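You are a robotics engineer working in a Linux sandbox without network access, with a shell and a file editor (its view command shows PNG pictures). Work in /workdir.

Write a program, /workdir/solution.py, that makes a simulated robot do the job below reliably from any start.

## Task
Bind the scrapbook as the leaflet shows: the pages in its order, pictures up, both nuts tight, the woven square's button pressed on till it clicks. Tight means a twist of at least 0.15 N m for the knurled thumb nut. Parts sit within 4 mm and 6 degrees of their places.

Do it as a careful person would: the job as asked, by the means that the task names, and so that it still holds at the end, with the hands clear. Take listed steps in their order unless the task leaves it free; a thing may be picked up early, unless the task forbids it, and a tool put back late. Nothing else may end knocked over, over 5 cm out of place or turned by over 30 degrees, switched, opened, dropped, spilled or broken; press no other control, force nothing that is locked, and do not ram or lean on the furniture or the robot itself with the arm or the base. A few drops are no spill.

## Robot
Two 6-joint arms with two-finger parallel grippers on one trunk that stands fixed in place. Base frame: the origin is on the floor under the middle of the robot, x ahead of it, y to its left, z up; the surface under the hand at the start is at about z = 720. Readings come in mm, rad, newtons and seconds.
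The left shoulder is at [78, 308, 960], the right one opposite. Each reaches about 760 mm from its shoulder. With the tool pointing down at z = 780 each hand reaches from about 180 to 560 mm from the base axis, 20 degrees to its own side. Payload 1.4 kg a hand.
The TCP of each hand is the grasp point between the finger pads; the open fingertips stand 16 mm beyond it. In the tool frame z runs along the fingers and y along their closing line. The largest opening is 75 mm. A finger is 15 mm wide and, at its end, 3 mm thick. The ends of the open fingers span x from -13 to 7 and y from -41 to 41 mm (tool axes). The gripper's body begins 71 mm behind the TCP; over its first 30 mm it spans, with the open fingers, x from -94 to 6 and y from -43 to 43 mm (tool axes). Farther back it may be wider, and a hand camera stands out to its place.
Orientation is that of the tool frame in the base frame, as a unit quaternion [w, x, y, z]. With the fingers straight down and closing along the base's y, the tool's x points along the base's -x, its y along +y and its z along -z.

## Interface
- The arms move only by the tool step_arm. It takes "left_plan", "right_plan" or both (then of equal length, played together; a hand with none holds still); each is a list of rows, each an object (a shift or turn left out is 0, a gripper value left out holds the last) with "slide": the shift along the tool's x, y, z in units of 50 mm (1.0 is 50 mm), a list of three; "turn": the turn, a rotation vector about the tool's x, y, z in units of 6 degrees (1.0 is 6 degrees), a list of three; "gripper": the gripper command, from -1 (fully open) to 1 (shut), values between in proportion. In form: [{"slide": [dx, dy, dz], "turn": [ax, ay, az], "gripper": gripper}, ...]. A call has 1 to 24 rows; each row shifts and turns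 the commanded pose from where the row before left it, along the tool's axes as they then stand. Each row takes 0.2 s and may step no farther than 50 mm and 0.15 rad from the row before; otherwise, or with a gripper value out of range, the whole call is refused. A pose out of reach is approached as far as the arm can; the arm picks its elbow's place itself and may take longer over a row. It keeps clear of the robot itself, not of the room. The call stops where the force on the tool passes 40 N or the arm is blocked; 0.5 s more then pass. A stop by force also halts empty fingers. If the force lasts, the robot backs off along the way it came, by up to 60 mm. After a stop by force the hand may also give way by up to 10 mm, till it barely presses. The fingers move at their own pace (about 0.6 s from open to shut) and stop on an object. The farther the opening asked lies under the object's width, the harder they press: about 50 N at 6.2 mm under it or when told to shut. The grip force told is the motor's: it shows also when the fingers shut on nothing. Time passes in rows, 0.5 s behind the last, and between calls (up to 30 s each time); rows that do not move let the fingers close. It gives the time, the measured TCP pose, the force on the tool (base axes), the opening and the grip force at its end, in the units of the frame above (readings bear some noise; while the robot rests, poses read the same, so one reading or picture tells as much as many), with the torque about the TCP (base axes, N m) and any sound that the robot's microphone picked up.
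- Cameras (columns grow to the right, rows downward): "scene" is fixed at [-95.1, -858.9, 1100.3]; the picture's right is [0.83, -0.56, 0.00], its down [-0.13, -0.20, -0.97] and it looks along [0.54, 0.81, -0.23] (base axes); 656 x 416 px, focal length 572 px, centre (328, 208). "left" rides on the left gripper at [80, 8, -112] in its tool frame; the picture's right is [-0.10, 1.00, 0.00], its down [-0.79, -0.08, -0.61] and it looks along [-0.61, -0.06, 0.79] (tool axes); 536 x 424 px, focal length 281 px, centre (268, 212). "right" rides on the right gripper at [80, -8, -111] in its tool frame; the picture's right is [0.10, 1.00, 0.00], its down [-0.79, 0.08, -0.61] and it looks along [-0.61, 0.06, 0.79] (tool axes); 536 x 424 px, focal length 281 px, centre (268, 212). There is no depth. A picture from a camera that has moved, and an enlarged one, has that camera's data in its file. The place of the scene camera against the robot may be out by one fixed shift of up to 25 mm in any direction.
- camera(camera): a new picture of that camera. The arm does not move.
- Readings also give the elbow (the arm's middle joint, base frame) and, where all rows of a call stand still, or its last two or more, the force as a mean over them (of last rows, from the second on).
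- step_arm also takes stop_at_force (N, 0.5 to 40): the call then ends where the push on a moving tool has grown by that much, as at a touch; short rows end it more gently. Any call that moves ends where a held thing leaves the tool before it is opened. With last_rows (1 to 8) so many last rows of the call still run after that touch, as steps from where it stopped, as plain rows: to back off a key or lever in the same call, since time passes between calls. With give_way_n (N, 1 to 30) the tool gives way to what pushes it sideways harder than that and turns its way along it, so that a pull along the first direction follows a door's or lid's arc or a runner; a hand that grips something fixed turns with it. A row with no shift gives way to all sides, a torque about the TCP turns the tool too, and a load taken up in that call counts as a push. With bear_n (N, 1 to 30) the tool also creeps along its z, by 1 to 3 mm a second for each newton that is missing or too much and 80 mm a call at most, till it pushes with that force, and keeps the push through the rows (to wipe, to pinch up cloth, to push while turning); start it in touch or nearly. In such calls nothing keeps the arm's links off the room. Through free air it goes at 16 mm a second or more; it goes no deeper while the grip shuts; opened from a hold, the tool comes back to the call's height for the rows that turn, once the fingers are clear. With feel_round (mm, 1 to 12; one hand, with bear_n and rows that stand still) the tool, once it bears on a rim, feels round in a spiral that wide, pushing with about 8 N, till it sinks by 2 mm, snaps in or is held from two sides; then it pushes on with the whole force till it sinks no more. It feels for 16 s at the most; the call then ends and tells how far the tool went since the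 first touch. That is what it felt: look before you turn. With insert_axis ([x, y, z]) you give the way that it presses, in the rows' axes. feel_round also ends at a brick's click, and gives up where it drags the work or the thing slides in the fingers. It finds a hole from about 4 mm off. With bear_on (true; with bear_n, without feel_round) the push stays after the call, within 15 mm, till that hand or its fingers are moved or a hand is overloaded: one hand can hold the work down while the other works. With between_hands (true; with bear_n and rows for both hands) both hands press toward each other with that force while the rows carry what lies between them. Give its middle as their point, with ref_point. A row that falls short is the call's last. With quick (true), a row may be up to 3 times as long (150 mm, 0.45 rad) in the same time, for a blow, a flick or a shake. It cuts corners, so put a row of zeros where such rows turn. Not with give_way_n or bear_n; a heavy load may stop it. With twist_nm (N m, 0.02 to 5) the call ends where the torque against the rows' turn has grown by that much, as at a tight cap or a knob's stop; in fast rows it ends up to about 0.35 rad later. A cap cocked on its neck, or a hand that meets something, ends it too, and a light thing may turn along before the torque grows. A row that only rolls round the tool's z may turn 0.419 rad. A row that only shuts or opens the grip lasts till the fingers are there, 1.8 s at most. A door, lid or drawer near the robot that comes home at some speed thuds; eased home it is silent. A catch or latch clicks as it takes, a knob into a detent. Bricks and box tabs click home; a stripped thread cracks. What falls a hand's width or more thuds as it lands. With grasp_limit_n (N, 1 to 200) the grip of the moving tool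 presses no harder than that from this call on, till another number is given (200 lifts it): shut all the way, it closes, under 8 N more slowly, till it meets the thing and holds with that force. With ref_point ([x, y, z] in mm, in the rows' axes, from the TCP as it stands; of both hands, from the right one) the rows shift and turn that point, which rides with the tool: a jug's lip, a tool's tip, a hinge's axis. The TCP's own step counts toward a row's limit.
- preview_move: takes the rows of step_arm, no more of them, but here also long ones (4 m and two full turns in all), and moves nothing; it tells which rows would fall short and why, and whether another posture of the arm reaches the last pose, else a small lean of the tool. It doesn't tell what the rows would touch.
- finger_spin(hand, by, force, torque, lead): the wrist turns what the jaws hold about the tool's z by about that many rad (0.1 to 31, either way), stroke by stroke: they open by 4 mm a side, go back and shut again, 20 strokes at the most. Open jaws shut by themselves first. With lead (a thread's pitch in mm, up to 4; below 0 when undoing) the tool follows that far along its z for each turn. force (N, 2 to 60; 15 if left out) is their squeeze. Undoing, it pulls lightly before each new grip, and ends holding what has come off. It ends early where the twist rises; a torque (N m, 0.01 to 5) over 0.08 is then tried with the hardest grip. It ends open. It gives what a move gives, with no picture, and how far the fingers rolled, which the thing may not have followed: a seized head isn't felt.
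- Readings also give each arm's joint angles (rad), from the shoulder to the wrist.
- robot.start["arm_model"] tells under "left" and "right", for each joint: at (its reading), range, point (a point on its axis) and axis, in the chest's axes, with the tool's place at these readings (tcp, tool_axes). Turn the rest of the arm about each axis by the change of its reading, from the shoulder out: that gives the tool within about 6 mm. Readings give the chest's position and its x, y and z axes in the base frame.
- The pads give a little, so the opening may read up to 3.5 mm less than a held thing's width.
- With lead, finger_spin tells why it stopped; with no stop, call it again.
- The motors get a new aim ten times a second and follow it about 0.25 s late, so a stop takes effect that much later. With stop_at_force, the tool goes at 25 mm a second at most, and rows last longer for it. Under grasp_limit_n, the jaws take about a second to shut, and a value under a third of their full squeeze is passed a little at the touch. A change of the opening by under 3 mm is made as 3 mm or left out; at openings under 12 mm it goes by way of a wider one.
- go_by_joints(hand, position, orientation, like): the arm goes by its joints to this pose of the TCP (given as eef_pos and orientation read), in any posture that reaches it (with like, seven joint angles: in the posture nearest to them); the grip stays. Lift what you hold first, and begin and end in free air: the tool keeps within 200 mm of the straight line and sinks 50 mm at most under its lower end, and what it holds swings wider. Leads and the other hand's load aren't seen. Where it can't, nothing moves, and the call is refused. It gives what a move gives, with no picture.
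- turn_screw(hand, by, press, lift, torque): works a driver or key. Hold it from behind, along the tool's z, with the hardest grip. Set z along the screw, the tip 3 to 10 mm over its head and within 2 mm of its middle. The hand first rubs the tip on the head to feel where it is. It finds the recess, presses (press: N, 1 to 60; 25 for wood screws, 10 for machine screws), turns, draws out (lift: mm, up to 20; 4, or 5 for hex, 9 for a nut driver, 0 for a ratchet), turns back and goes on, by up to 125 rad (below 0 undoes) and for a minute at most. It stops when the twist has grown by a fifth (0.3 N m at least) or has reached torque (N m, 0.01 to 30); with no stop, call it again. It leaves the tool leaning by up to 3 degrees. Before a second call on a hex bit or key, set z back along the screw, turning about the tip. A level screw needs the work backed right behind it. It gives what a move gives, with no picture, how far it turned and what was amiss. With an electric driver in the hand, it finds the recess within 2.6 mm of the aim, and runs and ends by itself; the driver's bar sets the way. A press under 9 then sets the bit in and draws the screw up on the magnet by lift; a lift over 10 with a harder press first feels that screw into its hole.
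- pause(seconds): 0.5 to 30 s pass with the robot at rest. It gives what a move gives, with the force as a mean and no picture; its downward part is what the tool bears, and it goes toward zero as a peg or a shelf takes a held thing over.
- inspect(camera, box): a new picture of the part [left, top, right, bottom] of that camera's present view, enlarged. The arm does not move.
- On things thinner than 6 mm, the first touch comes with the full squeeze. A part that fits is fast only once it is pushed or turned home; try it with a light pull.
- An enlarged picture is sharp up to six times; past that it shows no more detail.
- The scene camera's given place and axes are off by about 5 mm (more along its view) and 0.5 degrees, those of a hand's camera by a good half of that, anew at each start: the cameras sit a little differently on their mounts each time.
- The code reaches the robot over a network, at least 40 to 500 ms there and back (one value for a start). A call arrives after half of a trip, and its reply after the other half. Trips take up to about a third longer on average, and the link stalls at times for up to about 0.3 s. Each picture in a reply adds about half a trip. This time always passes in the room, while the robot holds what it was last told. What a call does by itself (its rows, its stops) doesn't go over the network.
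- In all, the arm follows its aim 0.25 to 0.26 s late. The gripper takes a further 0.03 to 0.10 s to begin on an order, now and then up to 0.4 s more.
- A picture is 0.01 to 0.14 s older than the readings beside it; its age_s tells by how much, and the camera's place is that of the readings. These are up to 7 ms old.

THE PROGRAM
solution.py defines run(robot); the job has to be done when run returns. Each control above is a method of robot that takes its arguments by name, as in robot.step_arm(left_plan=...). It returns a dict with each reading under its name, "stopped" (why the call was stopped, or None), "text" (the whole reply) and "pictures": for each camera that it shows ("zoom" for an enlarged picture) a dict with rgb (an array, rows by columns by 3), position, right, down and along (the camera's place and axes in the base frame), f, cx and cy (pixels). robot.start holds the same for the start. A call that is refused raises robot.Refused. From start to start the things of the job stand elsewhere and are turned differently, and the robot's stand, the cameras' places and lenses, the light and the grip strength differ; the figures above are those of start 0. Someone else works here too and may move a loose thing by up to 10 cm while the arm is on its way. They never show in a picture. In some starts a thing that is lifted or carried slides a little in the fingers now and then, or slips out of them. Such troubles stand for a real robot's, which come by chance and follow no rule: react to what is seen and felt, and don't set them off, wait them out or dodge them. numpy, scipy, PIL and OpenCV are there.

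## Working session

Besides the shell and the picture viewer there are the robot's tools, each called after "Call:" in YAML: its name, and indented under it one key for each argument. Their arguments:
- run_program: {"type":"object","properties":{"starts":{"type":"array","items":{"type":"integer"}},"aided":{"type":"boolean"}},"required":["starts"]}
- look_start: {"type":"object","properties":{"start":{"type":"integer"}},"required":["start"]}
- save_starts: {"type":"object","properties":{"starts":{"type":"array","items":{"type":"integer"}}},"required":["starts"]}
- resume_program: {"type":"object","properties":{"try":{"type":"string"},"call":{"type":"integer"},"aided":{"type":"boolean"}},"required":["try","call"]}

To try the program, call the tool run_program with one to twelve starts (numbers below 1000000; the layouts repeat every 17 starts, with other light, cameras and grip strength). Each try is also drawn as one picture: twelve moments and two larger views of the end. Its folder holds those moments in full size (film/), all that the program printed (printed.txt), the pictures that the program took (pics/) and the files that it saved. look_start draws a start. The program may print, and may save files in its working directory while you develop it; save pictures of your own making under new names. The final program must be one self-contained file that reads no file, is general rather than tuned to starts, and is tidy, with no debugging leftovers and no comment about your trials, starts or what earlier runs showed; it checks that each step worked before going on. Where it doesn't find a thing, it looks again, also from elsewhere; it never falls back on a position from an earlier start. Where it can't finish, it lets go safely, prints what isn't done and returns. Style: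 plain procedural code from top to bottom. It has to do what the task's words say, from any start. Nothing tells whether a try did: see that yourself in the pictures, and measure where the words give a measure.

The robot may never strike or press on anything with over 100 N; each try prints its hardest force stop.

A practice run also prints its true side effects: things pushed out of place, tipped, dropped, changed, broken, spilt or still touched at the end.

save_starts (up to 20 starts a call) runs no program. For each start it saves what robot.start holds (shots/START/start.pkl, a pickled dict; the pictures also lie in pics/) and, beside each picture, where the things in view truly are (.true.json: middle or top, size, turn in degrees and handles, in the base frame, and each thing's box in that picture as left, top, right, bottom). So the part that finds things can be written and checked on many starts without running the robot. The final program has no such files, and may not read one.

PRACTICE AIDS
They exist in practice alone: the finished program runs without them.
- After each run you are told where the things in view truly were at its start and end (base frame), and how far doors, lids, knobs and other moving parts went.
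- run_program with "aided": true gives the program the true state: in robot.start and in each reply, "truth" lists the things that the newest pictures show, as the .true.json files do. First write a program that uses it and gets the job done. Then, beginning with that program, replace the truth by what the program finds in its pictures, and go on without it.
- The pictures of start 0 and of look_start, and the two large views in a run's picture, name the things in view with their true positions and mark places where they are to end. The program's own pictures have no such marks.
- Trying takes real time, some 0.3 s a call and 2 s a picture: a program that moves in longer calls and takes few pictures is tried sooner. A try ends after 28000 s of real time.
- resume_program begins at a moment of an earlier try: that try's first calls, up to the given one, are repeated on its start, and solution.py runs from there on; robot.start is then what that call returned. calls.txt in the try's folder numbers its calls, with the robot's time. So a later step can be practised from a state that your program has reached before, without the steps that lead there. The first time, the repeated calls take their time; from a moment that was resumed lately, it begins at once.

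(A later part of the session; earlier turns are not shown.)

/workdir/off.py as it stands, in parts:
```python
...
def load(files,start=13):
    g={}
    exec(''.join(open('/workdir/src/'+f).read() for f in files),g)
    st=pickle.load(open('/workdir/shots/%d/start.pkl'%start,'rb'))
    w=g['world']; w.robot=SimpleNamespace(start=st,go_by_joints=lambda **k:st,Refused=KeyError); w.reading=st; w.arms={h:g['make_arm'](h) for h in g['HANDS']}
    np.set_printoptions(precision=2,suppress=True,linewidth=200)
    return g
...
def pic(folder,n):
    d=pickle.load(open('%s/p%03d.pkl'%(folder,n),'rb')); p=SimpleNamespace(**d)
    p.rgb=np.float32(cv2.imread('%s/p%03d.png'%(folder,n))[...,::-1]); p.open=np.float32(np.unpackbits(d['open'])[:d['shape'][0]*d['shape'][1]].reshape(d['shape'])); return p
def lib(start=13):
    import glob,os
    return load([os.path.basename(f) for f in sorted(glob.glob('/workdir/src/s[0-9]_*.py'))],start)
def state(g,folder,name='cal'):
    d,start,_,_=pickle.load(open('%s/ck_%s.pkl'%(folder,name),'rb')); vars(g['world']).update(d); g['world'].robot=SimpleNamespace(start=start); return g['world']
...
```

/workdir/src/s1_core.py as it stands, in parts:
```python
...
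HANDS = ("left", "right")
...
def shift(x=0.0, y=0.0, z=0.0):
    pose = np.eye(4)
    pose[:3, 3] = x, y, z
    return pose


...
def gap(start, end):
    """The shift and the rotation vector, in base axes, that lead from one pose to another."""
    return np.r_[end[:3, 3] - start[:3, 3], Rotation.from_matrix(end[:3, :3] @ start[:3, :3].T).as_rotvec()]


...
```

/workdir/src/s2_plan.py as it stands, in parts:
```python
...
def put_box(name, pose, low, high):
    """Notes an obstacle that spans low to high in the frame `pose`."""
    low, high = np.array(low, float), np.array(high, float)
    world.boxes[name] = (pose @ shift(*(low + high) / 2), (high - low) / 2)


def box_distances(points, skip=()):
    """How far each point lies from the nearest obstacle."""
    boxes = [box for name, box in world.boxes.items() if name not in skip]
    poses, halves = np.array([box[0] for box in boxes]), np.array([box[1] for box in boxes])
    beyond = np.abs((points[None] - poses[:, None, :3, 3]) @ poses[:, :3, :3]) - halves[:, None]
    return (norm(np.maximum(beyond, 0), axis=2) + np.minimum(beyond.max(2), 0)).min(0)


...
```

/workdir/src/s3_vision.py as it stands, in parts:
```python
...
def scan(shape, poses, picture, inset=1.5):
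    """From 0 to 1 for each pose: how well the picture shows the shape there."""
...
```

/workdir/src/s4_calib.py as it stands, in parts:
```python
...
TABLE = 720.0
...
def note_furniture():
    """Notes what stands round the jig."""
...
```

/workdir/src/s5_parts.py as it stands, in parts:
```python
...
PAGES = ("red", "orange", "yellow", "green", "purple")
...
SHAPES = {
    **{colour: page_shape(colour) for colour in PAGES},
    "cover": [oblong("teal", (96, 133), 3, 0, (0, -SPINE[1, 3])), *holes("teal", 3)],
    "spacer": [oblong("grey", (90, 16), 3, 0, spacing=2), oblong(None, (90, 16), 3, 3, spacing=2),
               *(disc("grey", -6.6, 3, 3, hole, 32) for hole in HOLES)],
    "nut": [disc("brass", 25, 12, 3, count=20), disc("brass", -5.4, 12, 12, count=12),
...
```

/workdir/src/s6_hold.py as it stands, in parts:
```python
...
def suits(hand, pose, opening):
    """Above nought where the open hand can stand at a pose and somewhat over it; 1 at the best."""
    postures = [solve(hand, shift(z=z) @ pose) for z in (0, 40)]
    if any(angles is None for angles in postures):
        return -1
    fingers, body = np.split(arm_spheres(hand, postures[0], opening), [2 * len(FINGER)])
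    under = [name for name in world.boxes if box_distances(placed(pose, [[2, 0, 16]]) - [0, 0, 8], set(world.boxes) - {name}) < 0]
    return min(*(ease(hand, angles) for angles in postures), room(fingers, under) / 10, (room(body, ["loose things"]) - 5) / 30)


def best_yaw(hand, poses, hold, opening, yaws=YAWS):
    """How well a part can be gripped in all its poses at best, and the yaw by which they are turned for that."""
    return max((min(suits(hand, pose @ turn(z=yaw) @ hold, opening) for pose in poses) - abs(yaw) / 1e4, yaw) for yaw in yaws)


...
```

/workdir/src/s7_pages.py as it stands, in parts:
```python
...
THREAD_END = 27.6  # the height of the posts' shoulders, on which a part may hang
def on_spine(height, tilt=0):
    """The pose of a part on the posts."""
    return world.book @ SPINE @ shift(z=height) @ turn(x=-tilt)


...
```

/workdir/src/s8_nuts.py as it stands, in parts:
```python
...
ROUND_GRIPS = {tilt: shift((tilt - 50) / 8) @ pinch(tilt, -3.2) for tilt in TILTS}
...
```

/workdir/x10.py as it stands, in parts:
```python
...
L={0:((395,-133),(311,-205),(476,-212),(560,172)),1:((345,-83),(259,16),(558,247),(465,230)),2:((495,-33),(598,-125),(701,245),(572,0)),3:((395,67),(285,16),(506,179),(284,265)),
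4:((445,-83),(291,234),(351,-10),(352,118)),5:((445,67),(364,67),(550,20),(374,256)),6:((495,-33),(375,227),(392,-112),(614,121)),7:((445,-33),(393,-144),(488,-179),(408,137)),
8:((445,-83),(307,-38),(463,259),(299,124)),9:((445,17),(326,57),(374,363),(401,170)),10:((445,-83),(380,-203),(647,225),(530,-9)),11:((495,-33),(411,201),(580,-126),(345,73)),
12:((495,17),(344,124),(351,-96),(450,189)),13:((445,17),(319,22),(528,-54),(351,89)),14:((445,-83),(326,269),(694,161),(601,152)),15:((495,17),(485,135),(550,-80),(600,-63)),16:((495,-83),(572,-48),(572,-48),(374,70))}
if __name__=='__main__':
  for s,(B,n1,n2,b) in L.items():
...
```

```bash
cd /workdir; grep -n -B12 -A6 "LOST" runs/*_start118/notes.txt | cut -c1-200 | head -50; grep -n -B8 -A8 "LOST" runs/034_start132/notes.txt | cut -c1-200; grep -c LOST runs/*/notes.txt | grep -v ":0"
```

```text
9- 175 p040 lifted 3.7 0.0 [4.3, -0.8, -0.8] [ 3.33  0.18 18.87 -0.15 -0.81  0.03]
10- 176 p040 lifted 3.7 2.5 [-0.9, 0.5, -1.4] [-4.64 -0.88 20.94  0.07  0.73 -0.11]
11- 178 p040 lifted 3.7 1.25 [-5.4, -0.3, -1.4] [ 2.56 -0.04 43.67 -0.13 -2.25 -0.06]
12- 198 p042 watch left eye [-59. 180. 293.] share 0.78 [-0.37  1.87  2.42 -0.83 -0.01  0.13]
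13- 201 p043   seen 0.94 [  3.82 -10.57  50.25 -26.17   0.53  -0.25] moved [ 3.1  -9.65 -2.08]
14- 201 p044   seen 0.94 [  3.95 -11.01  49.54 -26.36   0.4   -0.23] moved [ 0.13 -0.44 -0.71]
15- 206 p045   seen 0.90 [ -0.79   0.67  37.77 -26.51   0.3    0.04] moved [-0.19  0.65  0.45]
16- 206 p045   dip 0 [0. 0.] [0. 0. 0.] [-3.  -1.5  2.7]
17- 210 p046   seen 0.88 [ -0.31   0.27  37.47 -26.5    0.22   0.04] moved [-0.14 -0.08 -0.12]
18- 210 p046   dip 1 [0. 0.] [ 0.63 -0.54  0.02] [-3.7 -1.9  1.5]
19- 213 p046 stopped: stopped in row 11 (right hand): the held thing left the tool; the commanded pose is now the measured one
20- 213 p046 ---- red
21: 213 p046 LOST right 0.0 3.7
22- 232 p050 ---- red
23- 256 p054 ---- red
24- 278 p058 ---- red
25- 301 p062 checkpoint 01red call 148
256-1381 p205 nut end 0.85 [-0.3   0.71  0.07 -0.25  0.22 -0.  ]
257-1381 p205 checkpoint 12nut call 766
258-1381 p205 ---- nut
259-1397 p208 nut score 0.76 share 0.90 [ 85.15 -71.64 -16.87   0.04  -0.04   0.  ]
260-1397 p208 nut plan (np.float64(0.4177590488034042), 'right', np.int64(10), 25)
261-1410 p210   near 0.92 [-0.99  0.56 -0.83 -0.05  0.09 -0.  ]
262-1416 p210   grip nut 23.8 49.9
263-1419 p210 stopped: stopped in row 8 (right hand): the held thing left the tool; the commanded pose is now the measured one
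264:1419 p210 LOST right 0.0 23.8
265-1419 p210 ---- nut
266-1431 p213 nut score 0.74 share 0.80 [  81.15 -122.75  -18.56   -0.     -0.02   -0.  ]
267-1431 p213 nut plan (np.float64(0.4177590488034042), 'right', np.int64(0), 25)
268-1445 p215   near 0.69 [-0.49  0.44 -2.58 -0.05  0.06 -0.  ]
269-1457 p215   grip nut 22.8 50.1
270-1464 p217   bearings 0.67 right [-66. -40. 150.] [-0.18 -0.06  0.29  0.02 -0.    0.04]
271-1464 p218 post 0.57 [-0.79  0.75 -0.  ] 41.12445663344716
272-1466 p219   bearings 0.66 right [-67. -40. 138.] [-0.77 -0.07 -0.5   0.   -0.    0.09]
runs/032_start118/notes.txt:1
runs/034_start132/notes.txt:1
```

```bash
cd /workdir; cat v1.py; python3 v1.py runs/034_start132 211 212 213 214 215 220; ls runs/034_start132 | grep -v "^[pf][0-9]" | head -30
```

```text
import sys
from off import *
g=lib(0); f=sys.argv[1]; ims=[]
for n in map(int,sys.argv[2:]):
    p=pic(f,n)
    try:
        shape,pose,poses,spread,reach,out=pickle.load(open('%s/f%03d.pkl'%(f,n),'rb')); p.pose=poses[0]
        im=overlay(g,p,shape,out[0])
    except FileNotFoundError: im=np.uint8(np.clip(p.rgb,0,255))[...,::-1].copy()
    cv2.putText(im,str(n),(5,15),0,.5,(0,255,255),1); ims.append(im)
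show(ims,min(3,len(ims)) if len(ims)!=4 else 2)
calls.txt
ck_00cal.pkl
ck_01red.pkl
ck_02spacer.pkl
ck_03orange.pkl
ck_04spacer.pkl
ck_05yellow.pkl
ck_06spacer.pkl
ck_07green.pkl
ck_08spacer.pkl
ck_09purple.pkl
ck_10spacer.pkl
ck_11cover.pkl
ck_12nut.pkl
ck_13nut.pkl
film
film.png
log.pkl
notes.txt
pics
printed.txt
solution.py
```

View /tmp/m.png

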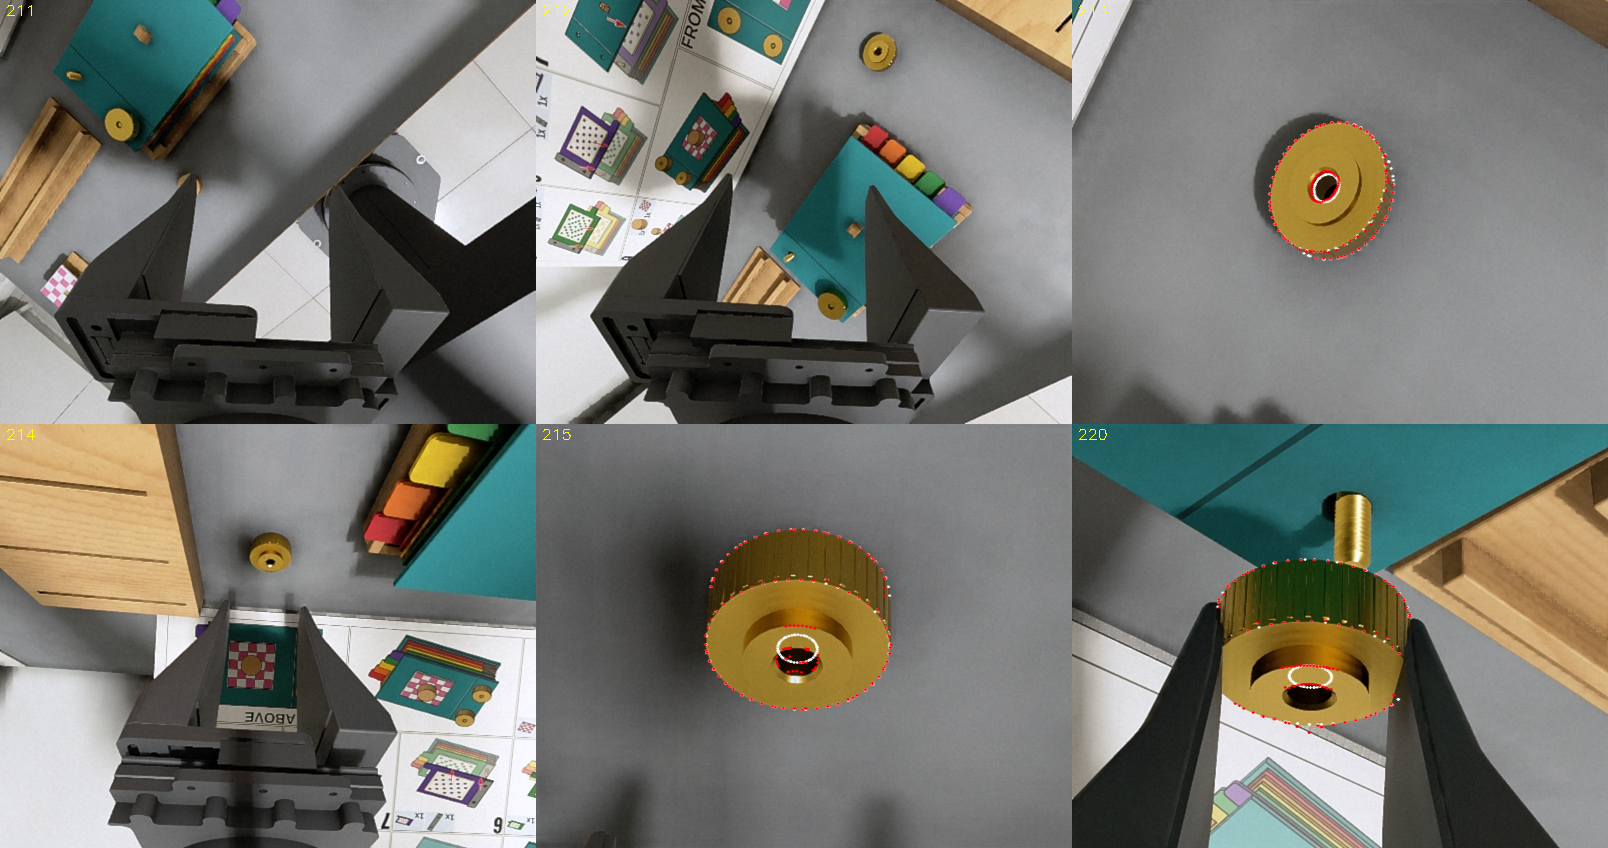

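View /workdir/start0/pics/000_scene.png

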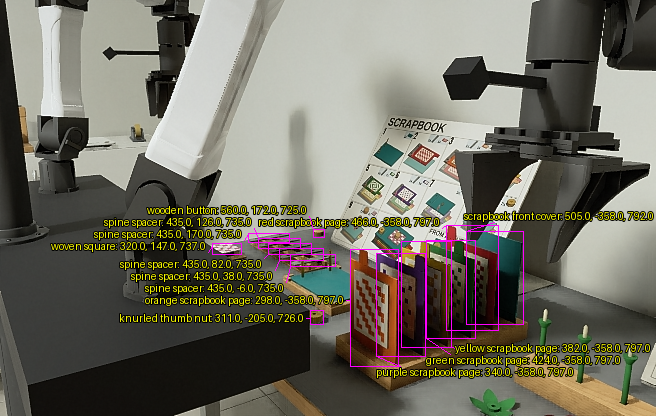

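```bash
cd /workdir; nproc; cat > x18.py <<'EOF'
from x10 import *
from multiprocessing import Pool
ENDS={0:249,14:170,2:187,10:235,1:250,6:180}
def setup(s):
    B=L[s][0]
    w.boxes={}; put_box("table", np.eye(4), (150, -900, 600), (1000, 900, TABLE)); put_box("loose things", np.eye(4), (150, -900, 600), (1000, 900, TABLE + 20)); put_box("platform", np.eye(4), (-60, -400, 780), (182, 400, 862))
    w.leaflet_end=ENDS.get(s,250); w.book=shift(*B,738); note_furniture(); w.boxes.pop('pages'); put_box('book',w.book,(-48,-80,0),(48,67,28)); w.stack=28; w.cover=on_spine(25); w.nuts=0
def job(s):
    setup(s); rng=np.random.default_rng(s); out=[]
    for n in L[s][1:]:
        k=0
        while k<8:
            a,r=rng.uniform(0,6.28),rng.uniform(50,100); p=np.add(n,(r*np.cos(a),r*np.sin(a)))
            if box_distances(np.array([[*p,725.]]),('table','loose things'))[0]<15 or p[0]<L[s][0][0]-165 or p[1]>L[s][0][1]+335 or p[0]>L[s][0][0]+320: continue
            k+=1
            best=max((best_yaw(h,[shift(*p,720)],ROUND_GRIPS[t],39,np.arange(-130,131,20))[0],h,t) for h in HANDS for t in (10,20,30,40,45))
            out.append((s,p.round(),(p-L[s][0]).round(),round(best[0],2),best[1:],box_distances(np.array([[*p,725.]]),('table','loose things'))[0].round()))
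    return out
if __name__=='__main__':
    R=sum(Pool(4).map(job,list(L)),[])
    print(len(R),sum(r[3]<=0 for r in R))
    for r in R:
        if r[3]<0.1: print(r)
EOF
OMP_NUM_THREADS=1 OPENBLAS_NUM_THREADS=1 timeout 560 python3 x18.py
```

```text
2
408 19
(0, array([629., 149.]), array([234., 282.]), np.float64(0.01), ('left', 45), np.float64(25.0))
(0, array([657., 160.]), array([262., 293.]), np.float64(-0.07), ('left', 45), np.float64(36.0))
(1, array([210.,   0.]), array([-135.,   83.]), np.float64(-1.0), ('left', 45), np.float64(62.0))
(1, array([216.,  94.]), array([-129.,  177.]), np.float64(-0.39), ('left', 45), np.float64(65.0))
(1, array([610., 195.]), array([265., 278.]), np.float64(-0.26), ('left', 45), np.float64(20.0))
(1, array([591., 192.]), array([246., 275.]), np.float64(0.02), ('left', 45), np.float64(17.0))
(1, array([614., 203.]), array([269., 286.]), np.float64(0.02), ('left', 45), np.float64(28.0))
(2, array([626., -35.]), array([131.,  -2.]), np.float64(0.04), ('left', 45), np.float64(18.0))
(2, array([747., 190.]), array([252., 223.]), np.float64(-1.0), ('right', 45), np.float64(28.0))
(2, array([764., 194.]), array([269., 227.]), np.float64(-1.0), ('right', 45), np.float64(32.0))
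(2, array([737., 179.]), array([242., 212.]), np.float64(-1.0), ('right', 45), np.float64(17.0))
(2, array([677., 182.]), array([182., 215.]), np.float64(-0.1), ('left', 45), np.float64(20.0))
(2, array([743., 276.]), array([248., 309.]), np.float64(-1.0), ('right', 45), np.float64(114.0))
(2, array([774., 190.]), array([279., 223.]), np.float64(-1.0), ('right', 45), np.float64(28.0))
(3, array([231., 309.]), array([-164.,  242.]), np.float64(-0.06), ('right', 45), np.float64(54.0))
(6, array([672., 174.]), array([177., 207.]), np.float64(-0.05), ('left', 45), np.float64(19.0))
(10, array([737., 217.]), array([292., 300.]), np.float64(-1.0), ('right', 45), np.float64(57.0))
(10, array([699., 177.]), array([254., 260.]), np.float64(-1.0), ('right', 45), np.float64(17.0))
(11, array([ 600., -182.]), array([ 105., -149.]), np.float64(-0.07), ('right', 20), np.float64(18.0))
(14, array([749., 178.]), array([304., 261.]), np.float64(-1.0), ('right', 45), np.float64(83.0))
(14, array([739., 210.]), array([294., 293.]), np.float64(-1.0), ('right', 45), np.float64(115.0))
(14, array([761., 167.]), array([316., 250.]), np.float64(-1.0), ('right', 45), np.float64(72.0))
(14, array([682., 122.]), array([237., 205.]), np.float64(-0.6), ('left', 45), np.float64(27.0))
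```

```bash
cd /workdir; grep -n -A12 -e "---- button" runs/034_start126/notes.txt | cut -c1-140; grep -n -A6 -e "---- square" runs/034_start126/notes.txt | cut -c1-140
```

```text
315:2230 p255 ---- button
316-2236 p257 button score 0.55 share 0.70 [-38.28 168.13 -15.73  -0.12   0.1   -0.  ]
317-2236 p258 button score 0.52 share 0.25 [-230.48  161.18  -15.78   -0.01   -0.     -0.  ]
318-2247 p260 button score 0.71 share 0.36 [-32.97  91.72 -18.28  -0.01  -0.01  -0.  ]
319-2247 p261 button score 0.60 share 0.36 [ 38.48  89.82 -15.24  -0.01  -0.    -0.  ]
320-2247 p262 button score 0.55 share 0.28 [262.95 228.2  -17.16   0.02  -0.01   0.  ]
321-2266 p264 button score 0.81 share 0.83 [-36.81 171.47 -20.08  -0.01   0.05   0.  ]
322-2266 p264 button plan (np.float64(0.7678504999666755), 'left', np.int64(0), 20)
323-2282 p266   near 0.83 [ 1.31  0.61  0.7   0.02 -0.05 -0.  ]
324-2288 p266   grip button 22.1 54.1
325-2296 p268   bearings 0.63 left [-81.  65. 154.] [-1.56  0.72  1.06  0.   -0.09  0.2 ]
326-2298 p269   bearings 0.58 left [-82.  66. 146.] [-1.31  1.07  0.8  -0.02  0.09  0.19]
327-2298 p270   seen 0.70 [  0.27 -66.68  52.59   0.05  -0.28 -39.96] moved [ 0.27 -0.47 -0.35]
300:2167 p243 ---- square
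301-2177 p245 square score 0.88 share 0.87 [-79.94 288.58  -2.64  -0.03   0.01   5.83]
302-2177 p245 square plan 0.991 -90 left 30
303-2187 p247   near 0.91 [ 0.23 -0.74  0.21  0.08 -0.1   0.3 ]
304-2195 p247   grip square 53.6 7.2
305-2211 p249   bearings 0.80 right [  21. -277.  145.] [ 0.69  2.52 -0.76 -1.05 -0.1   1.62]
306-2214 p250   seen 0.89 [ -0.16 -65.76  53.9    1.11  -0.39  -1.03] moved [-0.03 -0.03  0.45]
```

```bash
cd /workdir; python3 v1.py runs/034_start126 257 264 266 270 245 247; ls shots/0/pics; python3 - <<'EOF'
import json
d=json.load(open('/workdir/shots/0/pics/000_scene.true.json'))
for t in (d if isinstance(d,list) else d.get('things',d)):
    print(str(t)[:260])
EOF
```

```text
000_left.json
000_left.png
000_left.true.json
000_right.json
000_right.png
000_right.true.json
000_scene.json
000_scene.png
000_scene.true.json
{'name': 'red scrapbook page', 'centre': [466.0, -358.0, 797.0], 'size': [143.0, 90.0, 5.0], 'yaw': 180.0, 'tilt': 91, 'foot_top_z': [726.0, 869.0], 'box': [446, 225, 498, 330]}
{'name': 'spine spacer', 'centre': [435.0, 170.0, 735.0], 'size': [16.0, 90.0, 3.0], 'yaw': -91.0, 'tilt': 0, 'foot_top_z': [734.0, 737.0], 'box': [248, 233, 289, 242]}
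{'name': 'orange scrapbook page', 'centre': [298.0, -358.0, 797.0], 'size': [143.0, 90.0, 5.0], 'yaw': 180.0, 'tilt': 91, 'foot_top_z': [726.0, 869.0], 'box': [350, 249, 398, 366]}
{'name': 'spine spacer', 'centre': [435.0, 126.0, 735.0], 'size': [16.0, 90.0, 3.0], 'yaw': -90.0, 'tilt': 0, 'foot_top_z': [734.0, 737.0], 'box': [258, 238, 300, 248]}
{'name': 'yellow scrapbook page', 'centre': [382.0, -358.0, 797.0], 'size': [143.0, 90.0, 5.0], 'yaw': 180.0, 'tilt': 91, 'foot_top_z': [726.0, 869.0], 'box': [401, 241, 451, 347]}
{'name': 'spine spacer', 'centre': [435.0, 82.0, 735.0], 'size': [16.0, 90.0, 3.0], 'yaw': -89.0, 'tilt': 0, 'foot_top_z': [734.0, 737.0], 'box': [268, 243, 311, 254]}
{'name': 'green scrapbook page', 'centre': [424.0, -358.0, 797.0], 'size': [143.0, 90.0, 5.0], 'yaw': -180.0, 'tilt': 91, 'foot_top_z': [726.0, 869.0], 'box': [426, 240, 475, 338]}
{'name': 'spine spacer', 'centre': [435.0, 38.0, 735.0], 'size': [16.0, 90.0, 3.0], 'yaw': -91.0, 'tilt': 0, 'foot_top_z': [734.0, 737.0], 'box': [279, 248, 323, 260]}
{'name': 'purple scrapbook page', 'centre': [340.0, -358.0, 797.0], 'size': [143.0, 90.0, 5.0], 'yaw': -180.0, 'tilt': 91, 'foot_top_z': [726.0, 869.0], 'box': [376, 253, 425, 356]}
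{'name': 'spine spacer', 'centre': [435.0, -6.0, 735.0], 'size': [16.0, 90.0, 3.0], 'yaw': -90.0, 'tilt': 0, 'foot_top_z': [734.0, 737.0], 'box': [290, 254, 335, 266]}
{'name': 'scrapbook front cover', 'centre': [505.0, -358.0, 792.0], 'size': [133.0, 96.0, 13.0], 'yaw': 180.0, 'tilt': 90, 'foot_top_z': [726.0, 859.0], 'box': [466, 231, 523, 324]}
{'name': 'woven square', 'centre': [320.0, 147.0, 737.0], 'size': [54.0, 54.0, 3.0], 'yaw': -86.0, 'tilt': 0, 'foot_top_z': [736.0, 739.0], 'box': [212, 243, 241, 254]}
{'name': 'wooden button', 'centre': [560.0, 172.0, 725.0], 'size': [24.0, 24.0, 11.0], 'yaw': -17.0, 'tilt': 0, 'foot_top_z': [720.0, 731.0], 'box': [313, 229, 324, 237]}
{'name': 'knurled thumb nut', 'centre': [311.0, -205.0, 726.0], 'size': [25.0, 25.0, 12.0], 'yaw': 41.0, 'tilt': 0, 'foot_top_z': [720.0, 732.0], 'box': [310, 310, 323, 324]}
{'name': 'yellow bead', 'centre': [280.0, -563.0, 727.0], 'size': [15.0, 15.0, 14.0], 'yaw': 0.0, 'tilt': 0, 'foot_top_z': [720.0, 733.0]}
{'name': 'yellow bead', 'centre': [280.0, -613.0, 727.0], 'size': [15.0, 15.0, 14.0], 'yaw': 0.0, 'tilt': 0, 'foot_top_z': [720.0, 733.0]}
```

View /tmp/m.png

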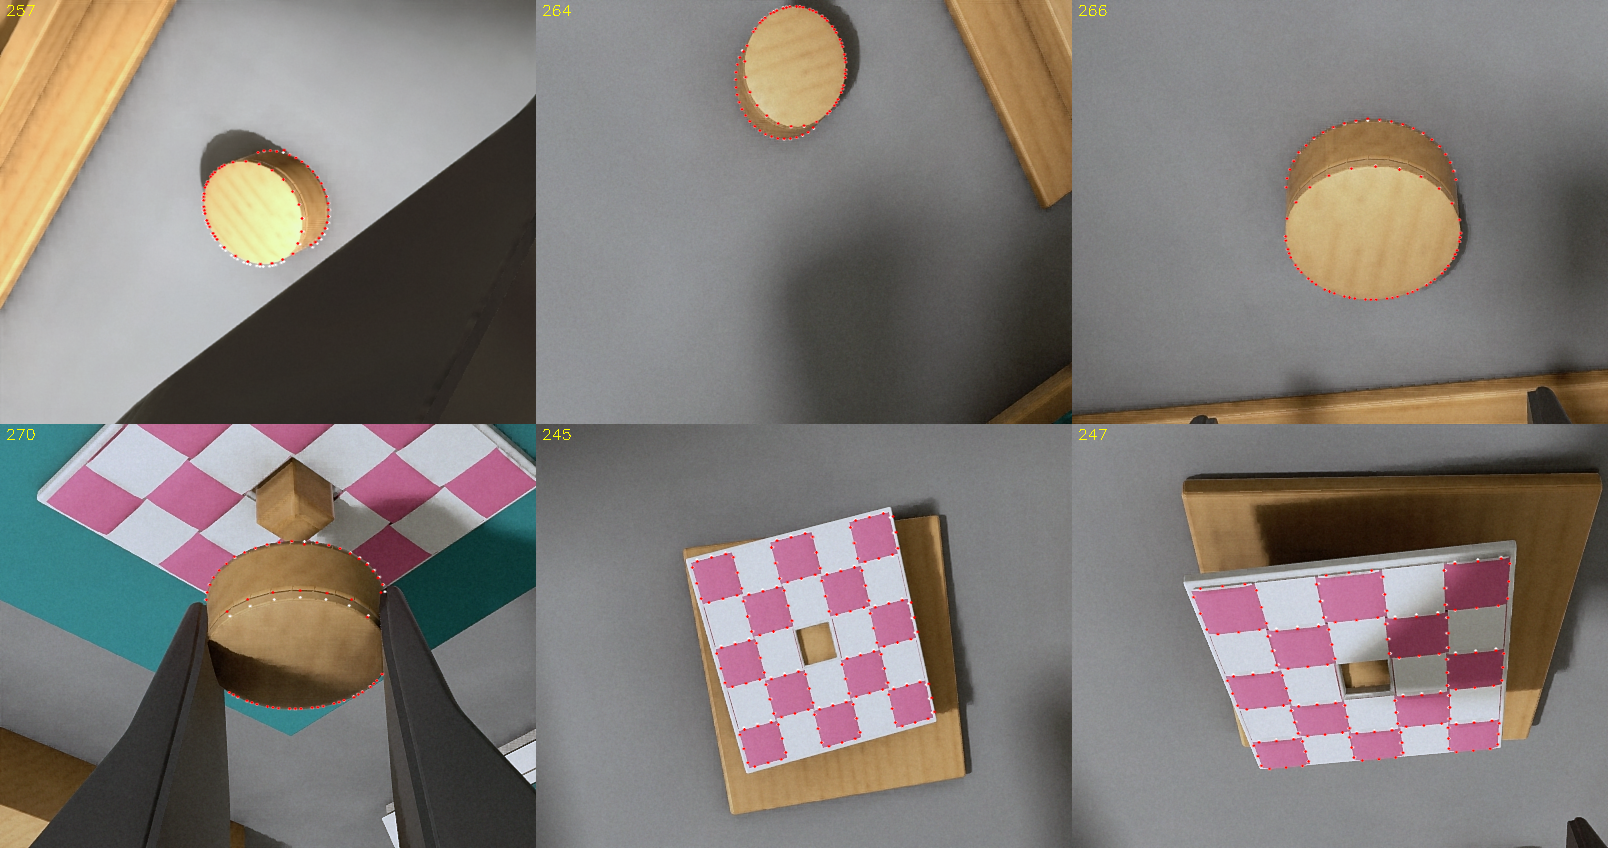

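```bash
cd /workdir; for f in runs/03[24]_*/notes.txt; do awk -v f=$f '/----/{k=$4} /laid/{n++; s=s"\n   "$0} /checkpoint/{if(n>1) print f,k,s; n=0; s=""}' $f; done | cut -c1-130
```

```text
runs/032_start103/notes.txt spacer 
    804 p132 laid 0.88 [-0.75  1.05  3.57  1.26 -0.1  -0.64]
    810 p135 laid 0.90 [-1.33  0.12  4.31  1.84  0.78  0.36]
    853 p138 laid 0.91 [-1.22  0.12  4.25  1.1   0.77  0.44]
    890 p141 laid 0.78 [-0.2   0.48  1.71  0.79 -0.56  0.45]
runs/032_start106/notes.txt spacer 
    578 p096 laid 0.54 [ 2.25 -1.16 -3.47  0.7  -0.66 -0.07]
    586 p099 laid 0.53 [ 0.38  0.68 -1.8   1.06 -1.05 -1.02]
    620 p102 laid 0.53 [ 0.49  0.78 -1.92  0.71 -1.04 -1.02]
    659 p105 laid 0.45 [-0.49  1.89 -0.35 -1.16  1.88  0.01]
    705 p108 laid 0.44 [-0.52  1.81 -0.15 -1.46  2.08 -0.15]
runs/032_start107/notes.txt spacer 
    871 p139 laid 0.74 [-1.68  1.03  3.91 -0.08  0.22  0.54]
    877 p142 laid 0.80 [-1.11  0.86  4.56  0.23  0.78  0.43]
    929 p145 laid 0.79 [-2.19 -0.4   1.29  0.69 -0.55  0.54]
runs/032_start116/notes.txt cover 
    973 p172 laid 0.83 [-0.51 -0.18  2.38  1.38  0.44  0.  ]
    978 p175 laid 0.84 [-1.24 -0.58  3.43  1.36  0.37 -0.05]
   1016 p178 laid 0.82 [-0.9   0.    2.97  1.34  0.41 -0.06]
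   1048 p181 laid 0.78 [-0.9   1.68 -0.93 -0.96  0.3  -0.2 ]
runs/034_start121/notes.txt spacer 
    533 p095 laid 0.48 [-1.66  1.05  1.32 -0.53 -0.61  0.06]
    540 p098 laid 0.59 [ 0.56 -0.32 -0.8  -5.07 -0.05  0.12]
runs/034_start127/notes.txt cover 
    851 p163 laid 0.71 [-0.49 -0.42  1.9   1.44  0.51 -0.04]
    857 p166 laid 0.85 [-1.11 -0.62  2.25  1.85  0.32  0.03]
    894 p169 laid 0.85 [-0.82 -0.58  2.21  1.82  0.35 -0.05]
    927 p172 laid 0.80 [-0.89  1.41  2.73  1.05  0.56 -0.1 ]
    954 p175 laid 0.82 [-1.25  0.94 -0.03 -0.65 -0.14 -0.41]
```

```bash
cd /workdir; python3 v1.py runs/032_start106 96 99 105; cp /tmp/m.png /tmp/a.png; python3 v1.py runs/034_start121 94 95 98; python3 -c "
import cv2,numpy as np
cv2.imwrite('/tmp/m.png',np.vstack([cv2.imread('/tmp/a.png'),cv2.imread('/tmp/m.png')]))"; grep -h -B1 "checkpoint ..spacer" runs/03[24]_*/notes.txt | grep laid | awk '{print $4}' | sort -n | tr '\n' ' '
```

```text
0.44 0.59 0.64 0.71 0.73 0.74 0.75 0.76 0.76 0.77 0.78 0.78 0.79 0.79 0.80 0.80 0.81 0.81 0.81 0.81 0.81 0.82 0.82 0.82 0.82 0.82 0.82 0.83 0.83 0.83 0.84 0.84 0.84 0.84 0.85 0.85 0.85 0.85 0.85 0.85 0.85 0.85 0.86 0.86 0.86 0.86 0.86 0.86 0.86 0.86 0.86 0.86 0.86 0.86 0.86 0.87 0.87 0.87 0.87 0.87 0.87 0.87 0.87 0.87 0.88 0.88 0.88 0.88 0.88 0.88 0.88 0.88 0.88 0.88 0.88 0.88 0.88 0.88 0.88 0.88 0.88 0.88 0.89 0.89 0.89 0.89 0.89 0.89 0.89 0.89 0.89 0.89 0.89 0.90 0.90 0.90 0.90 0.90 0.91 0.91 0.91 0.91 0.91 0.91 0.91 0.92 0.92 0.92 0.92 0.92 0.93 0.93 0.93 
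```

View /tmp/m.png

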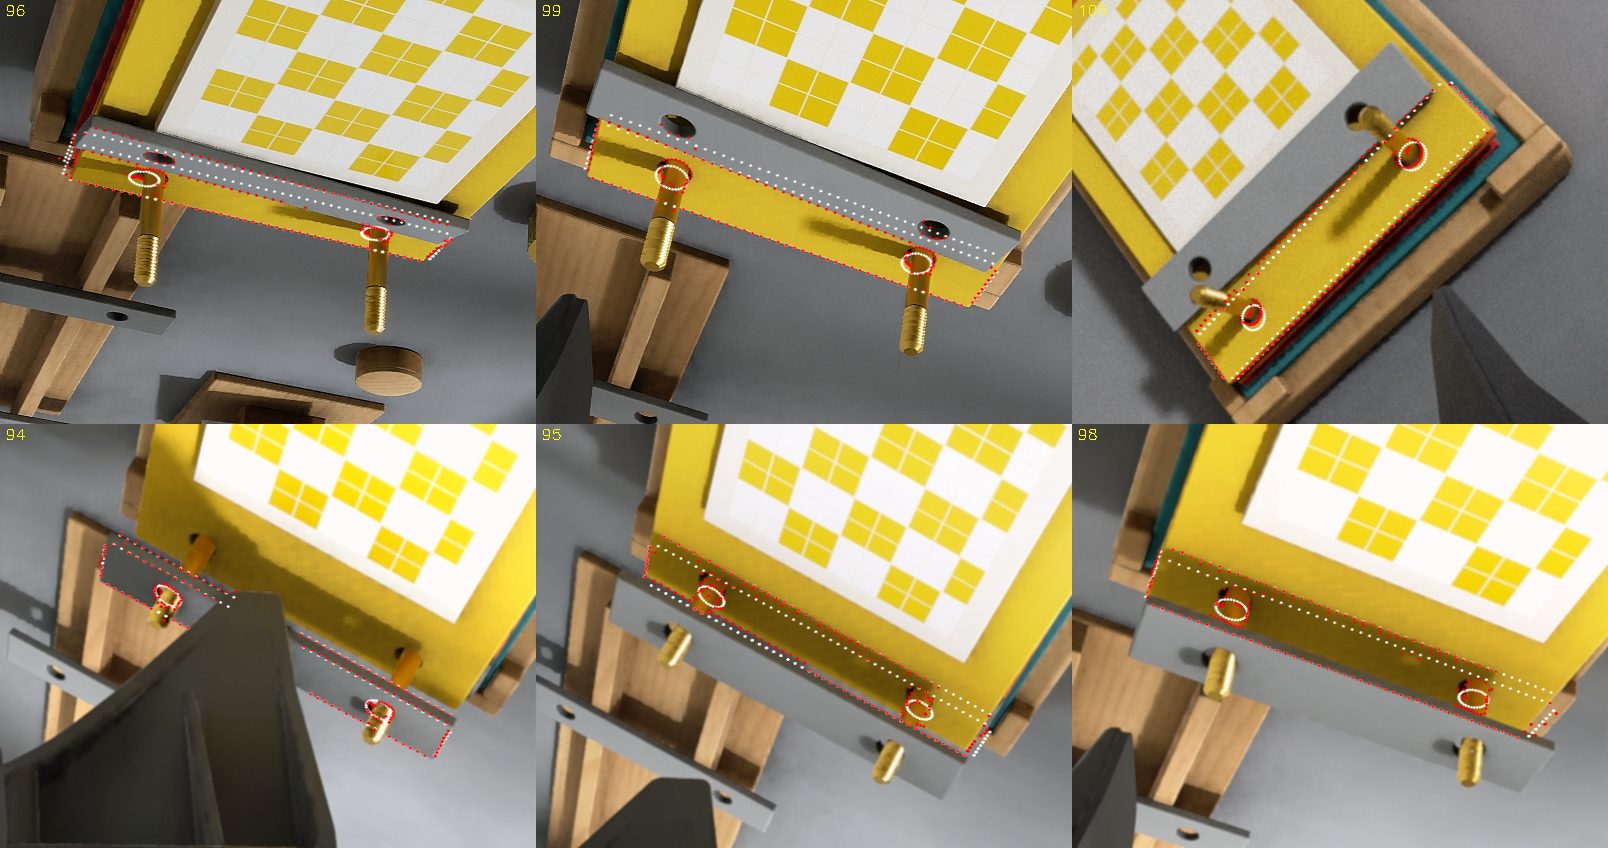

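```bash
cd /workdir; cat > an31.py <<'EOF'
from off import *
import glob,re
g=lib(0); globals().update(g); w=g['world']
rows=[]
for f in sorted(glob.glob('runs/03[24]_*')):
    try: state(g,f,'00cal')
    except FileNotFoundError: continue
    stack=1.6
    for l in open(f+'/notes.txt'):
        t=l.split()
        if '----' in l: kind=t[3]
        if 'checkpoint' in l and '00cal' not in l: stack+=1.85 if kind in PAGES else 3
        if 'laid' in l:
            n=int(t[1][1:]); p=pic(f,n); shape,pose,poses,spread,reach,out=pickle.load(open('%s/f%03d.pkl'%(f,n),'rb')); p.pose=poses[0]
            g['close_up']=lambda *a:p
            rest=on_spine(stack); hung=on_spine(THREAD_END,-np.degrees(max(THREAD_END-stack,0)/115)*(kind!='spacer'))
            q,sh=g['observe']('left',SHAPES[kind],[rest,hung],(1,1,3,2,2,1),5)
            sc=scan(SHAPES[kind],q[None],p)[0]
            rows.append((kind,sh,sc,f[-3:],n,float(t[3]),(gap(rest,q)*[1,1,1,57,57,57]).round(1)))
for k in ('spacer','cover','page'):
    R=[r for r in rows if r[0]==k or (k=='page' and r[0] in PAGES)]
    print(k,len(R),'share pct',np.percentile([r[1] for r in R],[0,5,10,50]),'scan pct',np.percentile([r[2] for r in R],[0,5,10,50]))
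    for r in sorted(R,key=lambda r:r[1])[:8]+[r for r in R if r[6][2]>5]+sorted(R,key=lambda r:r[2])[:7]: print('  %s %.2f scan %.2f %s p%d old %.2f'%r[:6],r[6])
EOF
timeout 570 python3 an31.py
```

```text
spacer 123 share pct [0.52 0.74 0.79 0.87] scan pct [0.   0.8  0.82 0.85]
  spacer 0.52 scan 0.00 106 p105 old 0.45 [-0.6 -1.5 -2.2 -0.5 -1.2 -2.1]
  spacer 0.53 scan 0.00 106 p108 old 0.44 [-0.7 -1.5 -2.1 -0.8 -1.3 -2.1]
  spacer 0.53 scan 0.23 106 p96 old 0.54 [ 1.7 -1.1 -4.2  1.6 -0.9 -0.5]
  spacer 0.56 scan 0.01 106 p102 old 0.53 [ 0.4  1.  -2.4 -1.5 -0.8 -0.8]
  spacer 0.56 scan 0.01 106 p99 old 0.53 [ 0.3  1.  -2.4 -1.9 -0.8 -0.8]
  spacer 0.74 scan 0.82 107 p95 old 0.73 [-1.  -0.4 -1.3  2.5 -1.6 -0.1]
  spacer 0.74 scan 0.80 107 p139 old 0.74 [-1.7  1.   3.1 -0.1  0.1  0.4]
  spacer 0.75 scan 0.82 119 p84 old 0.75 [-0.5 -0.9 -0.8 -0.6  0.2 -0.2]
  spacer 0.89 scan 0.83 112 p118 old 0.71 [-1.3 -0.2 14.6  2.   0.1  0.1]
  spacer 0.87 scan 0.84 121 p57 old 0.64 [ 1.5 -0.1 23.1  1.5 -0.2 -0.2]
  spacer 0.82 scan 0.83 121 p95 old 0.48 [ 0.9  0.3 13.4  4.6 -0.6  0.3]
  spacer 0.85 scan 0.83 121 p98 old 0.59 [ 0.8 -0.5 13.5  4.  -0.7 -0.3]
  spacer 0.90 scan 0.83 132 p128 old 0.74 [-0.7  1.1  9.   0.7  0.4 -0. ]
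  spacer 0.52 scan 0.00 106 p105 old 0.45 [-0.6 -1.5 -2.2 -0.5 -1.2 -2.1]
  spacer 0.53 scan 0.00 106 p108 old 0.44 [-0.7 -1.5 -2.1 -0.8 -1.3 -2.1]
  spacer 0.56 scan 0.01 106 p99 old 0.53 [ 0.3  1.  -2.4 -1.9 -0.8 -0.8]
  spacer 0.56 scan 0.01 106 p102 old 0.53 [ 0.4  1.  -2.4 -1.5 -0.8 -0.8]
  spacer 0.53 scan 0.23 106 p96 old 0.54 [ 1.7 -1.1 -4.2  1.6 -0.9 -0.5]
  spacer 0.74 scan 0.80 107 p139 old 0.74 [-1.7  1.   3.1 -0.1  0.1  0.4]
  spacer 0.89 scan 0.80 124 p98 old 0.89 [-0.7  0.3 -0.6 -0.1 -1.6  0.2]
cover 29 share pct [0.67 0.72 0.78 0.82] scan pct [0.78 0.79 0.79 0.84]
  cover 0.67 scan 0.80 112 p172 old 0.67 [-1.   0.8 -0.7 -0.2  0.1 -0.3]
  cover 0.71 scan 0.79 127 p163 old 0.71 [-0.5 -0.4  1.9  1.4  0.5 -0. ]
  cover 0.75 scan 0.83 129 p166 old 0.75 [ 0.8  0.6 -0.1 -0.1  1.4 -0.1]
  cover 0.79 scan 0.81 116 p181 old 0.78 [-0.9  1.9 -1.9 -1.1  0.3 -0.2]
  cover 0.79 scan 0.85 113 p154 old 0.80 [-0.5 -0.1 -1.  -0.1  0.7  0.1]
  cover 0.80 scan 0.85 107 p160 old 0.80 [-1.1 -0.1 -0.4  0.3  0.6 -0. ]
  cover 0.80 scan 0.83 104 p158 old 0.80 [-2.   1.5  0.4  0.2 -0.1  0.2]
  cover 0.80 scan 0.79 127 p172 old 0.80 [-0.9  1.4  2.7  1.   0.5 -0.1]
  cover 0.83 scan 0.78 135 p159 old 0.83 [-1.   0.6 -1.4  0.1  0.3  0.1]
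  cover 0.71 scan 0.79 127 p163 old 0.71 [-0.5 -0.4  1.9  1.4  0.5 -0. ]
  cover 0.82 scan 0.79 127 p175 old 0.82 [-1.2  0.9 -0.  -0.7 -0.1 -0.4]
  cover 0.80 scan 0.79 127 p172 old 0.80 [-0.9  1.4  2.7  1.   0.5 -0.1]
  cover 0.67 scan 0.80 112 p172 old 0.67 [-1.   0.8 -0.7 -0.2  0.1 -0.3]
  cover 0.79 scan 0.81 116 p181 old 0.78 [-0.9  1.9 -1.9 -1.1  0.3 -0.2]
  cover 0.83 scan 0.83 108 p163 old 0.83 [-0.7  1.1 -1.1  0.3  0.7  0.1]
page 113 share pct [0.73 0.81 0.82 0.88] scan pct [0.59 0.64 0.66 0.76]
  yellow 0.73 scan 0.75 113 p84 old 0.70 [-0.1  0.8 -0.6 -0.5  0.6  0.4]
  yellow 0.78 scan 0.78 128 p86 old 0.78 [ 0.1  0.2 -0.5 -0.3  0.1  0.4]
  green 0.78 scan 0.78 107 p106 old 0.79 [ 0.  -1.2  0.4 -0.2  0.4 -0.3]
  yellow 0.79 scan 0.59 108 p85 old 0.79 [-0.5 -1.4 -1.4 -0.1 -1.1  0.8]
  red 0.80 scan 0.64 113 p46 old 0.81 [ 1.   0.1 -1.2 -0.3 -0.1  1. ]
  yellow 0.81 scan 0.80 124 p87 old 0.80 [-0.1 -0.7 -0.7  0.1 -0.7  0.5]
  green 0.81 scan 0.76 126 p112 old 0.81 [ 0.6  0.3 -0.7 -0.4 -0.1 -0.6]
  orange 0.82 scan 0.65 104 p64 old 0.82 [-0.1  0.8 -0.1 -0.4 -0.1  0.7]
  yellow 0.79 scan 0.59 108 p85 old 0.79 [-0.5 -1.4 -1.4 -0.1 -1.1  0.8]
  orange 0.82 scan 0.63 124 p65 old 0.82 [-1.1  1.   0.3 -0.4 -0.1  0.3]
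  orange 0.86 scan 0.63 105 p64 old 0.85 [ 0.   0.6  0.3 -0.4 -0.4  0.4]
  orange 0.88 scan 0.64 113 p65 old 0.89 [-0.2  0.2 -0.3 -0.2 -0.1  1.3]
  red 0.80 scan 0.64 113 p46 old 0.81 [ 1.   0.1 -1.2 -0.3 -0.1  1. ]
  orange 0.87 scan 0.64 127 p66 old 0.87 [ 0.3  0.9  0.6 -0.3  0.   0.8]
  orange 0.89 scan 0.64 119 p72 old 0.89 [-1.   0.7  1.8  0.5 -0.1  0.9]
```

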